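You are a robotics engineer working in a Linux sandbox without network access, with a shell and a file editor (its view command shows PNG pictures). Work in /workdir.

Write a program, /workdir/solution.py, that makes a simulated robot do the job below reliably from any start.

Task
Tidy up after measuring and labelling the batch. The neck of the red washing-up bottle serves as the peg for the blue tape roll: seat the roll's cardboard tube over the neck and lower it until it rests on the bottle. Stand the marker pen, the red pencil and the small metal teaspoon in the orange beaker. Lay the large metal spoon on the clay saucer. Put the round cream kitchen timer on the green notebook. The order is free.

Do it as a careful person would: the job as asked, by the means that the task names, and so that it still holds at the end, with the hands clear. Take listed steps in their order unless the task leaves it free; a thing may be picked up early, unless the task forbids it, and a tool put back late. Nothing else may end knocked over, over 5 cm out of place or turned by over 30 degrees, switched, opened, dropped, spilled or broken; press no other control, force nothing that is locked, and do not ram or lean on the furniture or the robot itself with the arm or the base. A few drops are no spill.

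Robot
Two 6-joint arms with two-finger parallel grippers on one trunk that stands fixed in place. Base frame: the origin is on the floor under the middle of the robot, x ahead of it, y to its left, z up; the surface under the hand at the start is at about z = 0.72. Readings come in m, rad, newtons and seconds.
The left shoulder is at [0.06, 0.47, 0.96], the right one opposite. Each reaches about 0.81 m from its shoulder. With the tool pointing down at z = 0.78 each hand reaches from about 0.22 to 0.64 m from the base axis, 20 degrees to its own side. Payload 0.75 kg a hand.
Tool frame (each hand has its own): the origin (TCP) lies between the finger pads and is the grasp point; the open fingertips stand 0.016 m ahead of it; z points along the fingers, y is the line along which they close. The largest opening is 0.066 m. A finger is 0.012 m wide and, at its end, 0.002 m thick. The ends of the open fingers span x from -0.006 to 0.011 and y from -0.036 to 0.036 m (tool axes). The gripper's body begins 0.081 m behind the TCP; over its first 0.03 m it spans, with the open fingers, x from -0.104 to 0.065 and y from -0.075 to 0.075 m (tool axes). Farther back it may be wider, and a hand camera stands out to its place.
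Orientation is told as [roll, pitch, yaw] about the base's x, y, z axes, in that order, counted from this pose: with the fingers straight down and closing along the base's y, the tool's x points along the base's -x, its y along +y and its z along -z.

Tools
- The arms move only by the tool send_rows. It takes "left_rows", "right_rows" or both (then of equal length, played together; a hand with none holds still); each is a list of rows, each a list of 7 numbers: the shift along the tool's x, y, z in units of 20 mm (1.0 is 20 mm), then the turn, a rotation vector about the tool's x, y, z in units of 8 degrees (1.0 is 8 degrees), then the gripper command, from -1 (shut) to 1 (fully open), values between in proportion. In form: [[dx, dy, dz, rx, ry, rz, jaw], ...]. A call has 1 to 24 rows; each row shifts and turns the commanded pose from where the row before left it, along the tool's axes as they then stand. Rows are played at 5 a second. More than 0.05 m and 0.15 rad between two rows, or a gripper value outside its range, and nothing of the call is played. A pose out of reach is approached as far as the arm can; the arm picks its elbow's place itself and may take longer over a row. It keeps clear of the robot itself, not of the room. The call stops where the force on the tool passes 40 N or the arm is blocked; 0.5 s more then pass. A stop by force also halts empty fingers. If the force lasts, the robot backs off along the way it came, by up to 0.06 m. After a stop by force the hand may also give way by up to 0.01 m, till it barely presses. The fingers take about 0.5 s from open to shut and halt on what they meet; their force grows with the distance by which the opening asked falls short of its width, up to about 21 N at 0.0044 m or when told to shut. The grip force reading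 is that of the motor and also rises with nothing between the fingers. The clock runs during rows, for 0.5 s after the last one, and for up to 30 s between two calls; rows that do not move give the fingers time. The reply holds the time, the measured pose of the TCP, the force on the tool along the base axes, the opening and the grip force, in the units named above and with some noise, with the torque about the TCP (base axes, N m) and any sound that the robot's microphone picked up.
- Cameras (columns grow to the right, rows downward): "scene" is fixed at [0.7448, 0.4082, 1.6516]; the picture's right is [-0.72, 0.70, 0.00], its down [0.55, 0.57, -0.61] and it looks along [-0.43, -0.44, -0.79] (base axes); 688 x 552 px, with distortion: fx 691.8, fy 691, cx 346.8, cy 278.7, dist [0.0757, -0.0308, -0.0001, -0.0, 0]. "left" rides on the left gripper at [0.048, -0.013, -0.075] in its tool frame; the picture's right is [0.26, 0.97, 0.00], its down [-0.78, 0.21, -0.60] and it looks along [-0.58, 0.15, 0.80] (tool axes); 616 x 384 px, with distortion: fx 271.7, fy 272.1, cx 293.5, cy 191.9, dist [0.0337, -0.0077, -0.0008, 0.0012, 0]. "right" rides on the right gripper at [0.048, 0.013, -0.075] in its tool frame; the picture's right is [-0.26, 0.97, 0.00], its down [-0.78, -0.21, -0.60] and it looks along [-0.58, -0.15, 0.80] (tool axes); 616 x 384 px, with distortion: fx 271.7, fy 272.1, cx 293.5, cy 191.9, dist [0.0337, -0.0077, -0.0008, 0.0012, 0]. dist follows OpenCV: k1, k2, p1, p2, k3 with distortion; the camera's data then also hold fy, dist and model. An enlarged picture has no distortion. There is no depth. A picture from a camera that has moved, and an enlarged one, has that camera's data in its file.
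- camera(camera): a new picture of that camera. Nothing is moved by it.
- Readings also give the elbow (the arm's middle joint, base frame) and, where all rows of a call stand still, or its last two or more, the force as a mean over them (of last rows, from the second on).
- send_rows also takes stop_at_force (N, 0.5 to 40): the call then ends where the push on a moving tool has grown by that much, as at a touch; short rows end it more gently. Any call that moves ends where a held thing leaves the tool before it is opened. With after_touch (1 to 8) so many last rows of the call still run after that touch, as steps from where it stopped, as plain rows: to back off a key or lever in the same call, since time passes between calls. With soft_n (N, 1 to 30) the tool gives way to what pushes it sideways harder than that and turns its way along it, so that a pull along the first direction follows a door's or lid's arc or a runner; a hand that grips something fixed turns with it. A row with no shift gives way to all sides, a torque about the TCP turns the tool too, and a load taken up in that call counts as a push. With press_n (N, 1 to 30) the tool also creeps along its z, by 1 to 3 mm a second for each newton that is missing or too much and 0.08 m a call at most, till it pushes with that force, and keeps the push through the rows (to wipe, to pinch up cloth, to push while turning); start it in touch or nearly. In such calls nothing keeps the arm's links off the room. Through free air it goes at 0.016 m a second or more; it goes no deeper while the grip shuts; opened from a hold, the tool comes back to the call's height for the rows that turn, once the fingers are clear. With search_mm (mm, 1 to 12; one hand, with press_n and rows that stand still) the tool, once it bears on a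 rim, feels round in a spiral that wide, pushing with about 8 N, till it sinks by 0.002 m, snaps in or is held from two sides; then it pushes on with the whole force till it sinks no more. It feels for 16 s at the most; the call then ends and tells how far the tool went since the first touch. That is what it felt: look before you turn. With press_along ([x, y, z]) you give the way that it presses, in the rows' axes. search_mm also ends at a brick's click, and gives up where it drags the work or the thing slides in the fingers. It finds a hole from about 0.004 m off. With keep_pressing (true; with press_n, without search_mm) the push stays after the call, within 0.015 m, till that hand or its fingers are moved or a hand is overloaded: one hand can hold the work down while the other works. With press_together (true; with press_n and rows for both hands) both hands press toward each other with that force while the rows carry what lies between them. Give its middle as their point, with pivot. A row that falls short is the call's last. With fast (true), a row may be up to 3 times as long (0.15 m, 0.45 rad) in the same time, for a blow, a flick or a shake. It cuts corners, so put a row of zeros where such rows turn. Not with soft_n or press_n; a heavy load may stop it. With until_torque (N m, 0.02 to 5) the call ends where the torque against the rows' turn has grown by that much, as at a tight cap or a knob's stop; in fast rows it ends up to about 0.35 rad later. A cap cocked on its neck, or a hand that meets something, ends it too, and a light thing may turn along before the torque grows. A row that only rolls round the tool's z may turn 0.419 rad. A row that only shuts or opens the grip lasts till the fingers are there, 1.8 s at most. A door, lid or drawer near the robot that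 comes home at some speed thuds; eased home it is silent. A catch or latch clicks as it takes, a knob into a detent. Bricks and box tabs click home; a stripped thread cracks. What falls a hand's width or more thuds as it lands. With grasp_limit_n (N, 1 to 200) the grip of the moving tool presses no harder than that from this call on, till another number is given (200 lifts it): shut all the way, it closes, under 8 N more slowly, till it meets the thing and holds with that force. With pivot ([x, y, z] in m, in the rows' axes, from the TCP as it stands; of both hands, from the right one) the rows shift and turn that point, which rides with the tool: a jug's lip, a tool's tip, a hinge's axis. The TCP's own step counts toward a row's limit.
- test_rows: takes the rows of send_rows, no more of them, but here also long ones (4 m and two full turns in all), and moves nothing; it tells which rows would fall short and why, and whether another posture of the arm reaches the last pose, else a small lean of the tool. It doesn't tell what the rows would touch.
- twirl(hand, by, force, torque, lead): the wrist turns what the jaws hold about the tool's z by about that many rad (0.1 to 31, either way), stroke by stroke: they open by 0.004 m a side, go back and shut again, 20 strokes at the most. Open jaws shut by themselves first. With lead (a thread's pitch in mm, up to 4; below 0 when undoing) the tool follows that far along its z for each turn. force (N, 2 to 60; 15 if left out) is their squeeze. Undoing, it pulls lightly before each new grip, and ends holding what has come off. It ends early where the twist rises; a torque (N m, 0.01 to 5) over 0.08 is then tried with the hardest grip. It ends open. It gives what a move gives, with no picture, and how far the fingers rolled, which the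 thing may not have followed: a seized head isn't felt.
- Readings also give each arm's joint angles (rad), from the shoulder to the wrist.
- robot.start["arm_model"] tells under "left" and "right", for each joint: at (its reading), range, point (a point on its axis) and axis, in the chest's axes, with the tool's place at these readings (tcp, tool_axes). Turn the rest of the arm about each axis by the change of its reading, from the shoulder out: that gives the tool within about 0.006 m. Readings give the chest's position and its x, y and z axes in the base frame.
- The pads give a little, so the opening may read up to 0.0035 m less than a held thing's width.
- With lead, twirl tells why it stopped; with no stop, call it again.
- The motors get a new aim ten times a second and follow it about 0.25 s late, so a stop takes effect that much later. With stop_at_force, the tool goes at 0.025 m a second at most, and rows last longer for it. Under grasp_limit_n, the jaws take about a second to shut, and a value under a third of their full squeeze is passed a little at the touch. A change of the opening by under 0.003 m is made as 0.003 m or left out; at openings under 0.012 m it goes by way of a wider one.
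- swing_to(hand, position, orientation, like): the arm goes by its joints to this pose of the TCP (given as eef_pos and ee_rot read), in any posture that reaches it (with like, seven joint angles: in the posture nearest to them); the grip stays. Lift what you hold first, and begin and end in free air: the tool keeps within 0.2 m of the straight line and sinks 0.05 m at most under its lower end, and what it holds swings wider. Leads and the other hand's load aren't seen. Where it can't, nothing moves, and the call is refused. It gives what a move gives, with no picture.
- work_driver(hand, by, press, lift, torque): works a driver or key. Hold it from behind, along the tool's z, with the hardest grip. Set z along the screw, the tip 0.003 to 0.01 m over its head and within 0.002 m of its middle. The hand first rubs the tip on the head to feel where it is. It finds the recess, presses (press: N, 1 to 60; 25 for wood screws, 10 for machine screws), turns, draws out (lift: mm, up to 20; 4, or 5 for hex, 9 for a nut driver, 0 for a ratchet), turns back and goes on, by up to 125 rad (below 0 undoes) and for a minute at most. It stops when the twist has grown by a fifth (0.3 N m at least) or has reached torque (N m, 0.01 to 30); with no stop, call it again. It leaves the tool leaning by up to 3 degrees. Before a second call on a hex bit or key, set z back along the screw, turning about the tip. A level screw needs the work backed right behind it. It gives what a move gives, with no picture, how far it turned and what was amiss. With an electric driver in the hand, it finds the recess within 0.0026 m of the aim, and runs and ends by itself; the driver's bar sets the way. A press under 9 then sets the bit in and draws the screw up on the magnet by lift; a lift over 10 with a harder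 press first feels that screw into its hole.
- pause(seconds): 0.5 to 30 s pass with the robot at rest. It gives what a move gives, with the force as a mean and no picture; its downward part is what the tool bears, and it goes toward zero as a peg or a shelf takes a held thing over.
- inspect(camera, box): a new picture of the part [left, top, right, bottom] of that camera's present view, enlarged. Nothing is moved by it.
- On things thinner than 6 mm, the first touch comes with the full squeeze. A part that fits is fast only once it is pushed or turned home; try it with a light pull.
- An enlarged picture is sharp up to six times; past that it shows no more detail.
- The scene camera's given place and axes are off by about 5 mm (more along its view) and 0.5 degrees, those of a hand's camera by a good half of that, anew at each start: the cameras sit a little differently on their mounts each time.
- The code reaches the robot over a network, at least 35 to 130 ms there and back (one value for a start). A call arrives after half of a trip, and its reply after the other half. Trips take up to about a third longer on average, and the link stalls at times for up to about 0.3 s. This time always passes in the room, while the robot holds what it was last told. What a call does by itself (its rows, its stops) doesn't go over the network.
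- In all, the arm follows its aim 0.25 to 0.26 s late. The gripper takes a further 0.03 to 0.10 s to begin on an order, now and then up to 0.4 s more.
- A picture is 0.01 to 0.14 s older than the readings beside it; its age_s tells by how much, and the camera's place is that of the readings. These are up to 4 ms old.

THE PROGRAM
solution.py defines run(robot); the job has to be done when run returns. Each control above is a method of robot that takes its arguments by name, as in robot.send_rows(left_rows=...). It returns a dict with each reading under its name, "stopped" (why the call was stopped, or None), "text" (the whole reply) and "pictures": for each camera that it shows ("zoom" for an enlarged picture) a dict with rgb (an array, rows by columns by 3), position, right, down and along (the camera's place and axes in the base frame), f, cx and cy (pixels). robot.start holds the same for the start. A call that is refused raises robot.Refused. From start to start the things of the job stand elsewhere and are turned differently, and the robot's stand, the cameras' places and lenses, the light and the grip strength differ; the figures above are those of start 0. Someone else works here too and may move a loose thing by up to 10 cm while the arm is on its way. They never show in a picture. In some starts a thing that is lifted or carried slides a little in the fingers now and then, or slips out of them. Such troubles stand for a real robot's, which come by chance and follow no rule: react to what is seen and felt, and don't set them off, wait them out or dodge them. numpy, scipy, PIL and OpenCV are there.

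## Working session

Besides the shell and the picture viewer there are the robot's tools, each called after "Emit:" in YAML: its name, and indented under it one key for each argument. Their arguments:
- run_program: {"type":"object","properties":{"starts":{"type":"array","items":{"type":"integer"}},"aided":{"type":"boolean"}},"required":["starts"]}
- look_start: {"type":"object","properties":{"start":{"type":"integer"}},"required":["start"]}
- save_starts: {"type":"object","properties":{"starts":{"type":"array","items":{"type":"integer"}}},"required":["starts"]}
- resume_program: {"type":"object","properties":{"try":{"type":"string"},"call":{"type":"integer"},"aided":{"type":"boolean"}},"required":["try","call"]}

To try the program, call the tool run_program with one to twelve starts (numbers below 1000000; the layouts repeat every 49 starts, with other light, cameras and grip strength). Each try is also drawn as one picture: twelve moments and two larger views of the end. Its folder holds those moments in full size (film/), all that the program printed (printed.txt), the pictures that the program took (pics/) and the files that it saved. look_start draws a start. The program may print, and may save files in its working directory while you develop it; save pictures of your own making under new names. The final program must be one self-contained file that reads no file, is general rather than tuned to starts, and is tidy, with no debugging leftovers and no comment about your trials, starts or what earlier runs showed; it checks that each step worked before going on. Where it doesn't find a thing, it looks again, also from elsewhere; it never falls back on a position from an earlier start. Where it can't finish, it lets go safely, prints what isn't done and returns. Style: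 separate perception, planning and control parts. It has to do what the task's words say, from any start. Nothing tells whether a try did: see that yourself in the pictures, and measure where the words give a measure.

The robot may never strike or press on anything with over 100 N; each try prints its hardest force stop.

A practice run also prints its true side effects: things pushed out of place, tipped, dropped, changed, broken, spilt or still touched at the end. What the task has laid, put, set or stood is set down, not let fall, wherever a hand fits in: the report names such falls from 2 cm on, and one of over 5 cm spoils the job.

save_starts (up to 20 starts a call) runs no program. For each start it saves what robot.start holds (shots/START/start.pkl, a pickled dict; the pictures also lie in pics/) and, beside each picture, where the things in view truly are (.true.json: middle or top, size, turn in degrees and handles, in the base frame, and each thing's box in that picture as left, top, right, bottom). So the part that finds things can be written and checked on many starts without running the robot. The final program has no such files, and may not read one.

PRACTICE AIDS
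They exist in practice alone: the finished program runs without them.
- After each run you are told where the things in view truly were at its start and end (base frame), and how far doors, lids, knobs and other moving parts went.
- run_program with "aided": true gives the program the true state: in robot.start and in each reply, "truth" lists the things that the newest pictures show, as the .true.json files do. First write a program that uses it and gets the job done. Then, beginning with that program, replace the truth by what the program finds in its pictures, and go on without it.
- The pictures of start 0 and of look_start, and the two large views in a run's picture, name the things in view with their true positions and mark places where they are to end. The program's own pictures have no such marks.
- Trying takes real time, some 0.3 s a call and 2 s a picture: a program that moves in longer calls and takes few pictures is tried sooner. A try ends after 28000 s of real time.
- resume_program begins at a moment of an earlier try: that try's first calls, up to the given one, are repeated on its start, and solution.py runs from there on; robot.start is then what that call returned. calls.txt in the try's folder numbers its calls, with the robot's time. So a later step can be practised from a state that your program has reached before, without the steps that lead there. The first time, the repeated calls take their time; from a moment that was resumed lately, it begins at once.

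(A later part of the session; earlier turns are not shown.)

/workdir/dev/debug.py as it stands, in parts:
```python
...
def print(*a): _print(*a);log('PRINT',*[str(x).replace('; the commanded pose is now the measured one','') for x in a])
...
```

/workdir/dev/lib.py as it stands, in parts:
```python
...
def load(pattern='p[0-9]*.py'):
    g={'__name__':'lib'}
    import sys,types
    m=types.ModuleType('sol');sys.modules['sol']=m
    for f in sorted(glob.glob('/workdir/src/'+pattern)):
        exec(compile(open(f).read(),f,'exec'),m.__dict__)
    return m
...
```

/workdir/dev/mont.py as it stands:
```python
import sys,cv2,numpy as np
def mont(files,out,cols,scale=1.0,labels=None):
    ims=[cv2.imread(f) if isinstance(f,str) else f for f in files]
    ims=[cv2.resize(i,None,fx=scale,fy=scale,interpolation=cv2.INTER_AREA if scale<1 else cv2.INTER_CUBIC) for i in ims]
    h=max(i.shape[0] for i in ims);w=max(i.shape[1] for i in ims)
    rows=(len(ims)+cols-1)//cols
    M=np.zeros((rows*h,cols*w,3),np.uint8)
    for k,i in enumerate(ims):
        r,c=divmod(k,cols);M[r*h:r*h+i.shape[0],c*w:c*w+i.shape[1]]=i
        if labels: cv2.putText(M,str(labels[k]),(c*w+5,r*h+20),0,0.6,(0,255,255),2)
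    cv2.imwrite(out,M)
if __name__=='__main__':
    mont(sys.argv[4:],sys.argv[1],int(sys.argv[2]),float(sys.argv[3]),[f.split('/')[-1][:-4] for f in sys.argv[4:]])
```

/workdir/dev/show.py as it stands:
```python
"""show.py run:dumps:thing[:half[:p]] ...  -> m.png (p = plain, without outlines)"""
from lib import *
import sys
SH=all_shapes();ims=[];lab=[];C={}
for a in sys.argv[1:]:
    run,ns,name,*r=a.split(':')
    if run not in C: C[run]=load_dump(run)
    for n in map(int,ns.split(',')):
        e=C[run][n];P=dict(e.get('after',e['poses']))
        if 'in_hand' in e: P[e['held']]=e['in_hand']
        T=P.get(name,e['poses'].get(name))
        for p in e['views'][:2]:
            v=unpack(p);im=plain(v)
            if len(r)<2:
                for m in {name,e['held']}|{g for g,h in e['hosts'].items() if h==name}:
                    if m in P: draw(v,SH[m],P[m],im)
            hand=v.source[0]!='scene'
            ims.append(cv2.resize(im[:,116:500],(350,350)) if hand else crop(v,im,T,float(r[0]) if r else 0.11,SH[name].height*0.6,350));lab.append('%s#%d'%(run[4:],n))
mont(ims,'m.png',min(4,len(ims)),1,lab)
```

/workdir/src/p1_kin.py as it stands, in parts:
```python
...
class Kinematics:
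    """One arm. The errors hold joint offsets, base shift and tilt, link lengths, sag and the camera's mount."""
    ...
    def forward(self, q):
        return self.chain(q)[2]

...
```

Emit:
run_program:
  starts: [3,22,57,5,2]
  aided: true

```text
start 3: the program ran to its end; ended at 513 s after 351 calls; force stops 0; side effects: none; picture: runs/042_start3/film.png
truly, at the start (base frame, m): kitchen timer middle [0.512, -0.241, 0.737], turned -168.0 degrees; notebook middle [0.342, -0.315, 0.726], turned 95.0 degrees; spoon middle [0.248, 0.056, 0.729], turned 88.0 degrees; plant saucer middle [0.42, 0.24, 0.734], turned -90.0 degrees; marker pen middle [0.357, 0.002, 0.729], turned 6.0 degrees; orange beaker middle [0.618, -0.088, 0.778], turned 99.0 degrees; pencil middle [0.34, -0.092, 0.724], turned -15.0 degrees; teaspoon middle [0.38, -0.2, 0.727], turned 0.0 degrees; masking tape middle [0.37, 0.1, 0.732], turned -90.0 degrees; washing-up liquid middle [0.566, 0.087, 0.832], turned -141.0 degrees; dial middle [0.512, -0.241, 0.768], turned to 0.0 degrees (shut 0.0, open 355.0); white bottle cap middle [0.731, -0.307, 1.099], turned -46.0 degrees; big vinegar bottle middle [0.731, -0.307, 0.913], turned -46.0 degrees
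truly, at the end (base frame, m): kitchen timer middle [0.343, -0.31, 0.75], turned -107.0 degrees; notebook middle [0.342, -0.315, 0.726], turned 95.0 degrees; spoon middle [0.417, 0.199, 0.746], turned 86.0 degrees; plant saucer middle [0.421, 0.239, 0.734], turned -88.0 degrees; marker pen middle [0.625, -0.091, 0.787], turned -157.0 degrees; orange beaker middle [0.618, -0.088, 0.778], turned 99.0 degrees; pencil middle [0.621, -0.088, 0.804], turned -15.0 degrees; teaspoon middle [0.632, -0.077, 0.789], turned -147.0 degrees; masking tape middle [0.564, 0.09, 0.86], turned -115.0 degrees; washing-up liquid middle [0.566, 0.087, 0.832], turned -141.0 degrees; dial middle [0.343, -0.31, 0.781], turned to 0.0 degrees (shut 0.0, open 355.0)
truly, parts that move: dial turns from 0 (shut) to 355 (open) degrees: 0 at the start, 0 to 0 on the way, 0 at the end
the spoon is not where it was

start 22: the program ran to its end; ended at 525 s after 371 calls; force stops 0; side effects: none; picture: runs/042_start22/film.png
truly, at the start (base frame, m): kitchen timer middle [0.514, -0.236, 0.737], turned 29.0 degrees; notebook middle [0.362, -0.472, 0.726], turned -71.0 degrees; spoon middle [0.246, 0.141, 0.729], turned -77.0 degrees; plant saucer middle [0.501, 0.259, 0.734], turned 97.0 degrees; marker pen middle [0.247, -0.056, 0.729], turned -17.0 degrees; orange beaker middle [0.67, -0.076, 0.778], turned 134.0 degrees; pencil middle [0.38, -0.12, 0.724], turned 0.0 degrees; teaspoon middle [0.311, -0.169, 0.727], turned -16.0 degrees; masking tape middle [0.421, 0.054, 0.732], turned 169.0 degrees; washing-up liquid middle [0.54, -0.045, 0.832], turned -83.0 degrees; dial middle [0.514, -0.236, 0.768], turned to 0.0 degrees (shut 0.0, open 355.0); white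 bottle cap middle [0.731, -0.307, 1.099], turned -46.0 degrees
truly, at the end (base frame, m): kitchen timer middle [0.37, -0.463, 0.75], turned -56.0 degrees; notebook middle [0.362, -0.472, 0.726], turned -71.0 degrees; spoon middle [0.531, 0.284, 0.746], turned -134.0 degrees; plant saucer middle [0.501, 0.259, 0.734], turned 97.0 degrees; marker pen middle [0.671, -0.085, 0.787], turned -148.0 degrees; orange beaker middle [0.67, -0.075, 0.778], turned 134.0 degrees; pencil middle [0.672, -0.079, 0.803], turned 77.0 degrees; teaspoon middle [0.669, -0.065, 0.786], turned -108.0 degrees; masking tape middle [0.54, -0.044, 0.86], turned 150.0 degrees; washing-up liquid middle [0.54, -0.045, 0.832], turned -83.0 degrees; dial middle [0.37, -0.463, 0.781], turned to 0.0 degrees (shut 0.0, open 355.0)
truly, parts that move: dial turns from 0 (shut) to 355 (open) degrees: 0 at the start, 0 to 0 on the way, 0 at the end

start 57: the program ran to its end; ended at 753 s after 525 calls; force stops 10, the hardest at 41 N; side effects: none; picture: runs/042_start57/film.png
truly, at the start (base frame, m): kitchen timer middle [0.472, -0.186, 0.737], turned -175.0 degrees; notebook middle [0.345, -0.325, 0.726], turned -88.0 degrees; spoon middle [0.26, 0.18, 0.729], turned -90.0 degrees; plant saucer middle [0.376, 0.35, 0.734], turned 89.0 degrees; marker pen middle [0.367, 0.074, 0.729], turned -10.0 degrees; orange beaker middle [0.552, 0.028, 0.778], turned -1.0 degrees; pencil middle [0.372, -0.073, 0.724], turned 93.0 degrees; teaspoon middle [0.474, -0.092, 0.727], turned 155.0 degrees; masking tape middle [0.4, 0.173, 0.732], turned -179.0 degrees; washing-up liquid middle [0.5, 0.183, 0.832], turned 90.0 degrees; dial middle [0.472, -0.186, 0.768],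 turned to 0.0 degrees (shut 0.0, open 355.0)
truly, at the end (base frame, m): kitchen timer middle [0.344, -0.328, 0.75], turned 1.0 degrees; notebook middle [0.345, -0.325, 0.726], turned -88.0 degrees; spoon middle [0.342, 0.327, 0.746], turned 33.0 degrees; plant saucer middle [0.376, 0.35, 0.734], turned 89.0 degrees; marker pen middle [0.564, 0.011, 0.791], turned 69.0 degrees; orange beaker middle [0.553, 0.029, 0.778], turned -1.0 degrees; pencil middle [0.529, 0.028, 0.801], turned 55.0 degrees; teaspoon middle [0.559, 0.04, 0.787], turned -134.0 degrees; masking tape middle [0.501, 0.183, 0.861], turned -171.0 degrees; washing-up liquid middle [0.5, 0.183, 0.832], turned 90.0 degrees; dial middle [0.344, -0.328, 0.781], turned to 0.7 degrees (shut 0.0, open 355.0)
truly, parts that move: dial turns from 0 (shut) to 355 (open) degrees: 0 at the start, 0 to 4.6 on the way, 0.7 at the end
the right arm was stopped: stopped in row 3 (right hand): the force on the tool passed its limit at 41 N (the readings are from after the stop); the commanded pose is now the measured one
the right arm was stopped: stopped in row 3 (right hand): the force on the tool passed its limit at 40 N (the readings are from after the stop); the commanded pose is now the measured one
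the right arm was stopped: stopped in row 4 (right hand): the force on the tool passed its limit at 40 N (the readings are from after the stop); the commanded pose is now the measured one
the right arm was stopped: stopped in row 3 (right hand): the force on the tool passed its limit at 40 N (the readings are from after the stop); the commanded pose is now the measured one
the right arm was stopped: stopped in row 3 (right hand): the force on the tool passed its limit at 40 N (the readings are from after the stop); the commanded pose is now the measured one
the right arm was stopped: stopped in row 3 (right hand): the force on the tool passed its limit at 40 N (the readings are from after the stop); the commanded pose is now the measured one
the right arm was stopped: stopped in row 3 (right hand): the force on the tool passed its limit at 40 N (the readings are from after the stop); the commanded pose is now the measured one
the right arm was stopped: stopped in row 3 (right hand): the force on the tool passed its limit at 40 N (the readings are from after the stop); the commanded pose is now the measured one
the right arm was stopped: stopped in row 3 (right hand): the force on the tool passed its limit at 40 N (the readings are from after the stop); the commanded pose is now the measured one
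the right arm was stopped: stopped in row 3 (right hand): the force on the tool passed its limit at 40 N (the readings are from after the stop); the commanded pose is now the measured one
the timer is not where it was

start 5: the program ran to its end; ended at 483 s after 336 calls; force stops 0; side effects: none; picture: runs/042_start5/film.png
truly, at the start (base frame, m): kitchen timer middle [0.511, -0.165, 0.737], turned 36.0 degrees; notebook middle [0.358, -0.365, 0.726], turned -13.0 degrees; spoon middle [0.256, 0.264, 0.729], turned 101.0 degrees; plant saucer middle [0.401, 0.363, 0.734], turned 95.0 degrees; marker pen middle [0.426, 0.024, 0.729], turned -179.0 degrees; orange beaker middle [0.578, -0.016, 0.778], turned -177.0 degrees; pencil middle [0.261, -0.035, 0.724], turned -98.0 degrees; teaspoon middle [0.339, -0.096, 0.727], turned -94.0 degrees; masking tape middle [0.389, 0.153, 0.732], turned -159.0 degrees; washing-up liquid middle [0.666, 0.095, 0.832], turned -50.0 degrees; dial middle [0.511, -0.165, 0.768], turned to 0.0 degrees (shut 0.0, open 355.0)
truly, at the end (base frame, m): kitchen timer middle [0.359, -0.361, 0.75], turned -42.0 degrees; notebook middle [0.358, -0.365, 0.726], turned -13.0 degrees; spoon middle [0.383, 0.328, 0.746], turned 64.0 degrees; plant saucer middle [0.401, 0.363, 0.734], turned 95.0 degrees; marker pen middle [0.564, -0.022, 0.789], turned 126.0 degrees; orange beaker middle [0.579, -0.017, 0.778], turned -177.0 degrees; pencil middle [0.573, 0.003, 0.799], turned -27.0 degrees; teaspoon middle [0.588, -0.026, 0.787], turned 132.0 degrees; masking tape middle [0.665, 0.094, 0.861], turned 150.0 degrees; washing-up liquid middle [0.666, 0.095, 0.832], turned -51.0 degrees; dial middle [0.359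, -0.361, 0.781], turned to 0.0 degrees (shut 0.0, open 355.0)
truly, parts that move: dial turns from 0 (shut) to 355 (open) degrees: 0 at the start, 0 to 0 on the way, 0 at the end

start 2: the program ran to its end; ended at 821 s after 513 calls; force stops 0; side effects: none; picture: runs/042_start2/film.png
truly, at the start (base frame, m): kitchen timer middle [0.453, -0.201, 0.737], turned -83.0 degrees; notebook middle [0.283, -0.271, 0.726], turned -84.0 degrees; spoon middle [0.212, 0.207, 0.729], turned 71.0 degrees; plant saucer middle [0.423, 0.303, 0.734], turned -5.0 degrees; marker pen middle [0.33, 0.01, 0.729], turned 0.0 degrees; orange beaker middle [0.5, -0.07, 0.778], turned -90.0 degrees; pencil middle [0.318, -0.03, 0.724], turned -178.0 degrees; teaspoon middle [0.358, -0.097, 0.727], turned -154.0 degrees; masking tape middle [0.358, 0.12, 0.732], turned -116.0 degrees; washing-up liquid middle [0.573, 0.044, 0.832], turned 133.0 degrees; dial middle [0.453, -0.201, 0.768], turned to 0.0 degrees (shut 0.0, open 355.0); white bottle cap middle [0.681, -0.257, 1.099], turned -46.0 degrees
truly, at the end (base frame, m): kitchen timer middle [0.285, -0.273, 0.75], turned -17.0 degrees; notebook middle [0.283, -0.271, 0.726], turned -84.0 degrees; spoon middle [0.469, 0.299, 0.746], turned 162.0 degrees; plant saucer middle [0.423, 0.302, 0.734], turned -6.0 degrees; marker pen middle [0.502, -0.06, 0.791], turned 158.0 degrees; orange beaker middle [0.504, -0.07, 0.778], turned -91.0 degrees; pencil middle [0.489, -0.053, 0.801], turned 82.0 degrees; teaspoon middle [0.513, -0.067, 0.786], turned -141.0 degrees; masking tape middle [0.573, 0.044, 0.861], turned -157.0 degrees; washing-up liquid middle [0.573, 0.044, 0.832], turned 133.0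 degrees; dial middle [0.285, -0.273, 0.781], turned to 1.0 degrees (shut 0.0, open 355.0)
truly, parts that move: dial turns from 0 (shut) to 355 (open) degrees: 0 at the start, 0 to 1.3 on the way, 1 at the end
the timer has slipped out of the grip
the pencil is not where it was
the teaspoon is not to be seen
the teaspoon is not to be seen
not done: the teaspoon is not known to be on or in the beaker
```

```bash
cd /workdir/runs && for s in 3 22 57 5 2; do echo "== $s"; grep -E "TAPE|rows|confirm tape|PRINT|DOUBT|retake" 042_start$s/log.txt | cut -c1-90; done
```

```text
== 3
  16   #0 find bottle s 0.52/0.8 DOUBT true 566,87,112 yaw -141.0 tilt 0
  28    retake left moved -0,-0,-1
 301 TAPE held wide -0.5 to-hand 2.2 z 863 tilt 1 btilt 0 w 17.7
 304    call 124 rows 2 tape 564,90,860 12 bottle 566,87 -141.0 tcp 547,130,877 q [-0.85  
 305 TAPE open wide -0.3 to-hand 3.6 z 860 tilt 12 btilt 0 w 23.6
 307    call 127 rows 4 tape 564,90,860 12 bottle 566,87 -141.0 tcp 547,128,907 q [-0.86  
 310    call 129 rows 9 tape 564,90,860 12 bottle 566,87 -141.0 tcp 536,154,922 q [-0.84  
 326   #11 confirm tape  tilt 12 0.80 at 564,87,128 yaw 49 moved 7.1  true 564,90,140 yaw 
 355   #13 track spoon here 0.56/1.5 other 0.72 by 14 at 247,59,0 yaw 87 moved 0.0 DOUBT t
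 361   #14 track spoon here 0.55/1.5 other 0.72 by 13 at 247,59,0 yaw 87 moved 0.0 DOUBT t
 361 PRINT the spoon is not where it was
 768 TAPE end  wide -0.3 to-hand 3.6 z 860 tilt 12 btilt 0 w 66.0
== 22
 273    retake left moved 0,0,0
 338 TAPE held wide -1.0 to-hand -0.1 z 863 tilt 1 btilt 0 w 20.4
 341    call 146 rows 2 tape 539,-44,860 5 bottle 540,-45 -83.0 tcp 501,-61,876 q [-0.8   
 342 TAPE open wide -1.1 to-hand 0.9 z 860 tilt 5 btilt 0 w 24.5
 345    call 149 rows 5 tape 540,-44,860 5 bottle 540,-45 -83.0 tcp 500,-62,904 q [-0.8   
 347    call 151 rows 5 tape 540,-44,860 5 bottle 540,-45 -83.0 tcp 474,-75,922 q [-0.85  
 366   #12 confirm tape 0 tilt 5 0.82 at 542,-42,128 yaw 87 moved 4.7  true 540,-44,140 ya
 797 TAPE end  wide -1.0 to-hand -0.1 z 860 tilt 5 btilt 0 w 65.9
== 57
  23    retake left moved -0,-0,-0
 213    retake right moved -1,0,1
 264 PRINT the right arm was stopped: stopped in row 3 (right hand): the force on the tool
 268    retake right moved -1,-0,-1
 289 PRINT the right arm was stopped: stopped in row 3 (right hand): the force on the tool
 293    retake right moved -1,-0,-1
 303 PRINT the right arm was stopped: stopped in row 4 (right hand): the force on the tool
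 307    retake right moved -0,-0,-1
 336 PRINT the right arm was stopped: stopped in row 3 (right hand): the force on the tool
 341    retake right moved -1,-1,-3
 358 PRINT the right arm was stopped: stopped in row 3 (right hand): the force on the tool
 362    retake right moved -1,-1,-2
 376 PRINT the right arm was stopped: stopped in row 3 (right hand): the force on the tool
 381    retake right moved -1,-1,-3
 396 PRINT the right arm was stopped: stopped in row 3 (right hand): the force on the tool
 401    retake right moved -1,-1,-3
 417 PRINT the right arm was stopped: stopped in row 3 (right hand): the force on the tool
 422    retake right moved -1,-2,-4
 438 PRINT the right arm was stopped: stopped in row 3 (right hand): the force on the tool
 443    retake right moved -2,-1,-4
 458 PRINT the right arm was stopped: stopped in row 3 (right hand): the force on the tool
 462    retake right moved -1,-0,-2
 537   #17 track timer here 0.06/1.2 other 0.48 by 135 at 520,-203,0 yaw 0 moved 0.0 DOUBT
 541   #18 track timer here -0.11/1.2 other 0.63 by 95 at 520,-203,0 yaw 0 moved 0.0 DOUBT
 541 PRINT the timer is not where it was
 747 TAPE held wide 0.0 to-hand -1.0 z 861 tilt 1 btilt 0 w 17.3
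 751    call 321 rows 2 tape 502,183,861 0 bottle 500,183 90.0 tcp 460,204,874 q [-0.87  0
 752 TAPE open wide 0.0 to-hand -2.0 z 861 tilt 0 btilt 0 w 24.1
 756    call 324 rows 4 tape 501,183,861 0 bottle 500,183 90.0 tcp 458,202,905 q [-0.88  0
 759    call 326 rows 8 tape 501,183,861 0 bottle 500,183 90.0 tcp 433,217,920 q [-0.9   0
 773   #30 confirm tape 0 tilt 0 0.79 at 498,180,128 yaw 85 moved 1.2  
1160 TAPE end  wide 0.0 to-hand -1.0 z 861 tilt 0 btilt 0 w 65.5
== 5
  30    retake left moved -0,-0,-0
  95    retake right moved 0,0,0
 337 TAPE held wide 0.1 to-hand 1.4 z 861 tilt 2 btilt 0 w 18.0
 340    call 141 rows 2 tape 665,94,861 3 bottle 666,95 -51.0 tcp 641,55,874 q [-0.68  0.9
 341 TAPE open wide 0.1 to-hand 1.4 z 861 tilt 3 btilt 0 w 24.1
 343    call 144 rows 4 tape 665,94,861 3 bottle 666,95 -51.0 tcp 641,55,905 q [-0.68  0.8
 346    call 146 rows 5 tape 665,94,861 3 bottle 666,95 -51.0 tcp 628,29,919 q [-0.73  0.8
 367   #11 confirm tape 0 tilt 3 0.91 at 660,95,128 yaw 141 moved 1.8  
 709 TAPE end  wide 0.1 to-hand 1.4 z 861 tilt 3 btilt 0 w 65.9
== 2
  25    retake left moved -1,0,-1
  95    retake right moved -0,-0,-0
 224 PRINT the timer has slipped out of the grip
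 418 TAPE held wide 0.0 to-hand 0.0 z 861 tilt 2 btilt 0 w 16.5
 421    call 184 rows 2 tape 573,44,861 2 bottle 573,44 133.0 tcp 552,4,876 q [-0.83  0.81
 422 TAPE open wide 0.0 to-hand 0.0 z 861 tilt 2 btilt 0 w 23.5
 424    call 187 rows 4 tape 573,44,861 2 bottle 573,44 133.0 tcp 551,3,907 q [-0.83  0.77
 427    call 189 rows 5 tape 573,44,861 2 bottle 573,44 133.0 tcp 537,-23,921 q [-0.88  0.
 446   #15 confirm tape 0 tilt 2 0.78 at 573,44,128 yaw 132 moved 0.1  
 790   #32 track pencil here -0.00/1.6 other 0.64 by 89 at 318,-30,0 yaw -178 moved 0.0 DO
 795   #33 track pencil here 0.00/1.6 other 0.84 by 88 at 318,-30,0 yaw -178 moved 0.0 DOU
 795 PRINT the pencil is not where it was
 929   #40 track teaspoon here 0.03/0.9 other 0.22 by 147 at 366,62,0 yaw 177 moved 0.0 DO
 929   #40 find teaspoon s 0.41/0.8 at 366,62,0 yaw 177 moved 0.0 DOUBT true 513,-67,66 ya
 985    retake right moved -0,0,-1
1029   #41 track teaspoon here 0.06/3.9 other 0.21 by 115 at 366,62,0 yaw 177 moved 0.0 DO
1035   #41 find teaspoon s 0.51/0.8 s 0.43/2.0 at 366,62,0 yaw 177 moved 0.0 DOUBT true 51
1035 PRINT the teaspoon is not to be seen
1138   #42 track teaspoon here 0.05/4.5 other 0.23 by 165 at 366,62,0 yaw 177 moved 0.0 DO
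1144   #42 find teaspoon s 0.38/2.4 s 0.38/3.0 at 366,62,0 yaw 177 moved 0.0 DOUBT true 51
1144 PRINT the teaspoon is not to be seen
1152 TAPE end  wide 0.0 to-hand -0.0 z 861 tilt 2 btilt 0 w 65.6
1152 PRINT not done: the teaspoon is not known to be on or in the beaker
```

```bash
cd /workdir/runs && sed -n 1,22p 042_start57/log.txt | cut -c1-150; echo ...; grep -n -A12 "458 PRINT" 042_start57/log.txt | cut -c1-150; cd ../dev; python - <<'E'
from lib import *
L=pickle.load(open('/workdir/runs/042_start57/lags.pkl','rb'))
n=[i for i,e in enumerate(L) if e['stopped']][0]
K=Kinematics([0.06,-0.47,0.96])
for e in L[n-7:n+9]:
    print(e['call'],len(e['aims']),'tcp',np.round(K.forward(e['q'])[:3,3],3),'q',np.round(e['q'],2),'lag',np.round(1000*(e['q']-e['aims'][-1])).astype(int),e['F'],e['held'] or '',bool(e['stopped']))
e=L[n];print(np.round(1000*(np.vstack([e['aim0'],e['aims']])-e['q0'])).astype(int))
E
```

```text
  23    retake left moved -0,-0,-0
 210 PLAN timer  right 0.3 [0.89 0.65 0.37]
 213    retake right moved -1,0,1
 243    shut call 97 w 60.6 tcp 464,-187,26
 247    take call 98 w 60.4 true 469,-191,25 yaw -174.0 tilt 1 
 257   #4 in hand 0.83 resid -1,-3,-38 tilt-0 -> shift -5,0,-3 swing -5 resid -2,-3,-44 tilt-5
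 264 PRINT the right arm was stopped: stopped in row 3 (right hand): the force on the tool passed its limit at 41 N (the readings are from after the s
 266 PLAN timer  right 0.6 [0.36 0.04 0.69]
 268    retake right moved -1,-0,-1
 274   #5 in hand 0.84 resid -1,-1,-44 tilt+1 -> shift 1,-2,5 swing 7 resid 2,3,-39 tilt-6
 275   #5 track notebook here 0.98/1.3 other 0.98 by 3 at 341,-327,0 yaw 93 moved 2.2  
 283   #6 in hand 0.78 resid 2,-1,-39 tilt+7 -> shift -0,1,-1 swing -3 resid 1,-2,-40 tilt+4
 289 PRINT the right arm was stopped: stopped in row 3 (right hand): the force on the tool passed its limit at 40 N (the readings are from after the s
 291 PLAN timer  right 0.3 [0.46 0.33 0.05]
 293    retake right moved -1,-0,-1
 298   #7 in hand 0.79 resid 0,1,-40 tilt+1 -> shift -5,-0,-2 swing -3 resid 0,2,-45 tilt-2
 303 PRINT the right arm was stopped: stopped in row 4 (right hand): the force on the tool passed its limit at 40 N (the readings are from after the s
 305 PLAN timer relay right 0.0 [0.78 0.3  1.  ]
 307    retake right moved -0,-0,-1
 323   #8 in hand 0.22 resid -4,-4,-45 tilt+1
 336 PRINT the right arm was stopped: stopped in row 3 (right hand): the force on the tool passed its limit at 40 N (the readings are from after the s
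 339 PLAN timer relay right 0.0 [0.78 0.76 0.45]
...
45: 458 PRINT the right arm was stopped: stopped in row 3 (right hand): the force on the tool passed its limit at 40 N (the readings are from after th
46- 462    retake right moved -1,-0,-2
47- 474   #15 track timer here -0.01/0.6 other 0.82 by 54 at 520,-203,0 yaw 0 moved 54.3  true 525,-201,17 yaw -104.0 tilt 0
48- 517   #16 refine timer s 0.77/2.2 at 520,-203,0 yaw 0 moved 0.2  
49- 519 PLAN timer  right 0.3 [0.9  0.64 0.53]
50- 537   #17 track timer here 0.06/1.2 other 0.48 by 135 at 520,-203,0 yaw 0 moved 0.0 DOUBT true 494,-291,17 yaw -109.0 tilt 0
51- 541   #18 track timer here -0.11/1.2 other 0.63 by 95 at 520,-203,0 yaw 0 moved 0.0 DOUBT true 494,-291,17 yaw -109.0 tilt 0
52- 541 PRINT the timer is not where it was
53- 556   #19 track timer here -0.13/0.6 other 0.85 by 95 at 488,-293,0 yaw 0 moved 95.0  true 494,-291,17 yaw -109.0 tilt 0
54- 597   #20 refine timer s 0.75/2.0 at 488,-292,0 yaw 0 moved 0.4  
55- 598 PLAN timer  right 0.4 [0.05 0.49 0.67]
56- 625    shut call 270 w 61.1 tcp 485,-294,26
57- 630    take call 271 w 61.1 true 491,-291,63 yaw -109.0 tilt 1 
96 2 tcp [ 0.46  -0.175  0.745] q [ 0.91  0.86  1.52 -0.96  0.98  2.18] lag [ 0  7  2  4 -5 -2] [1.2, 4.5, 3.5]  False
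97 2 tcp [ 0.46  -0.176  0.744] q [ 0.91  0.87  1.52 -0.96  0.99  2.18] lag [ 0  8  2  3 -3  1] [-5.9, -9.1, 6.1]  False
98 6 tcp [ 0.459 -0.178  0.791] q [ 0.91  0.76  1.55 -0.92  1.04  2.09] lag [ 0 53  1  4 -5 -1] [5.5, 5.5, -10.2] timer False
99 4 tcp [ 0.438 -0.191  0.816] q [ 0.91  0.66  1.6  -0.79  1.1   2.29] lag [ 4 56 -5  2 -4 -5] [11.0, 13.3, -10.7] timer False
100 8 tcp [ 0.34  -0.318  0.803] q [ 0.77  0.58  1.85 -0.46  1.34  2.69] lag [  4  42   2   0 -13   4] [9.9, 9.6, -11.8] timer False
103 4 tcp [ 0.342 -0.318  0.8  ] q [ 0.75  0.54  1.89 -0.44  1.26  2.66] lag [ 2 49 -6  2  4  4] [10.5, 10.5, -11.0] timer False
104 3 tcp [ 0.344 -0.316  0.793] q [ 0.76  0.56  1.89 -0.45  1.24  2.68] lag [  2 -33  -7   0  40 -18] [-6.2, -1.0, 37.4] timer False
105 4 tcp [ 0.343 -0.316  0.794] q [ 0.76  0.56  1.89 -0.46  1.24  2.68] lag [ 13 -78  -6 -16  74 -26] [-6.5, -6.3, 1.8] timer True
106 3 tcp [ 0.345 -0.315  0.817] q [ 0.76  0.5   1.89 -0.45  1.28  2.66] lag [ -1  28   0   0 -10   2] [7.2, 6.4, -11.3] timer False
108 1 tcp [ 0.341 -0.317  0.8  ] q [ 0.74  0.55  1.88 -0.42  1.27  2.68] lag [ 4  4  9  1  0 -5] [-9.6, -7.0, 3.2] timer False
111 3 tcp [ 0.345 -0.313  0.803] q [ 0.78  0.62  1.79 -0.46  1.4   2.69] lag [ -2   3  11   8 -10  -7] [-7.7, -10.2, 2.9] timer False
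114 4 tcp [ 0.343 -0.313  0.802] q [ 0.77  0.59  1.82 -0.45  1.36  2.7 ] lag [ 5 46 -7  4  7  0] [9.2, 11.0, -11.0] timer False
115 3 tcp [ 0.347 -0.314  0.792] q [ 0.77  0.62  1.82 -0.46  1.33  2.7 ] lag [  3 -25   5  -1  37 -12] [-16.6, -12.9, 32.6] timer False
116 3 tcp [ 0.347 -0.314  0.793] q [ 0.77  0.62  1.82 -0.46  1.33  2.7 ] lag [ -3 -59   3 -17  68 -18] [-6.3, -4.9, 0.8] timer True
117 3 tcp [ 0.349 -0.313  0.816] q [ 0.77  0.56  1.82 -0.46  1.37  2.69] lag [  0  30  -2  -1 -11   5] [8.7, 7.0, -12.1] timer False
119 1 tcp [ 0.343 -0.314  0.803] q [ 0.77  0.58  1.84 -0.46  1.34  2.68] lag [-4  0 -1  4 -1  3] [2.0, 1.5, 4.0] timer False
[[ -2  33   7   0 -40  18]
 [ -2  38   7   0 -44  18]
 [ -9  54   7  11 -57  18]
 [-10  70   7  14 -69  27]
 [-10  76   7  14 -73  27]]
```

```bash
cd /workdir/runs && sed -n '/#31 /,/#41 track/p' 042_start2/log.txt | cut -c1-170
```

```text
 772   #31 refine beaker s 0.74/2.0 at 504,-70,0 yaw 0 moved 0.5  
 777 PLAN pencil  right 0.8 [0.46 0.5  0.51]
 790   #32 track pencil here -0.00/1.6 other 0.64 by 89 at 318,-30,0 yaw -178 moved 0.0 DOUBT true 347,54,4 yaw -179.0 tilt 69
 795   #33 track pencil here 0.00/1.6 other 0.84 by 88 at 318,-30,0 yaw -178 moved 0.0 DOUBT true 347,54,4 yaw -179.0 tilt 69
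 795 PRINT the pencil is not where it was
 808   #34 track pencil here 0.00/0.7 other 0.88 by 88 at 347,54,0 yaw -179 moved 88.5  true 347,54,4 yaw -179.0 tilt 69
 809   #34 confirm teaspoon s 0.63/0.5 at 366,62,0 yaw 177 moved 239.8  true 513,-67,66 yaw -142.0 tilt 64
 842   #35 refine pencil s 0.90/0.4 at 348,56,0 yaw -177 moved 3.3  
 846 PLAN pencil  left 0.9 [0.57 0.47 0.  ]
 859   #36 track pencil here 0.72/0.3 other 0.76 by 1 at 347,56,0 yaw -177 moved 0.5  
 865   #37 track pencil here 0.78/0.3 other 0.78 by 0 at 347,56,0 yaw -177 moved 0.0  
 872    shut call 405 w 6.3 tcp 278,50,18
 875    take call 406 w 6.3 true 347,54,52 yaw -177.0 tilt 69 
 893   #38 in hand 0.78 resid 0,-0,-1 tilt-10 -> shift -1,-1,1 swing 0 resid -1,-1,0 tilt-11
 916    set_down call 421 w  true 489,-53,81 yaw 82.0 tilt 74 thought 517,-56,80
 929   #40 track teaspoon here 0.03/0.9 other 0.22 by 147 at 366,62,0 yaw 177 moved 0.0 DOUBT true 513,-67,66 yaw -141.0 tilt 64
 929   #40 find teaspoon s 0.41/0.8 at 366,62,0 yaw 177 moved 0.0 DOUBT true 513,-67,66 yaw -141.0 tilt 64
 985    retake right moved -0,0,-1
1029   #41 track teaspoon here 0.06/3.9 other 0.21 by 115 at 366,62,0 yaw 177 moved 0.0 DOUBT true 513,-67,66 yaw -141.0 tilt 64
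```

```bash
cd /workdir/dev && python show.py 042_start57:4,6:timer:0.11:p 042_start57:4:timer:0.11 041_start57:4:timer:0.11:p
```

```text
(no output)
```

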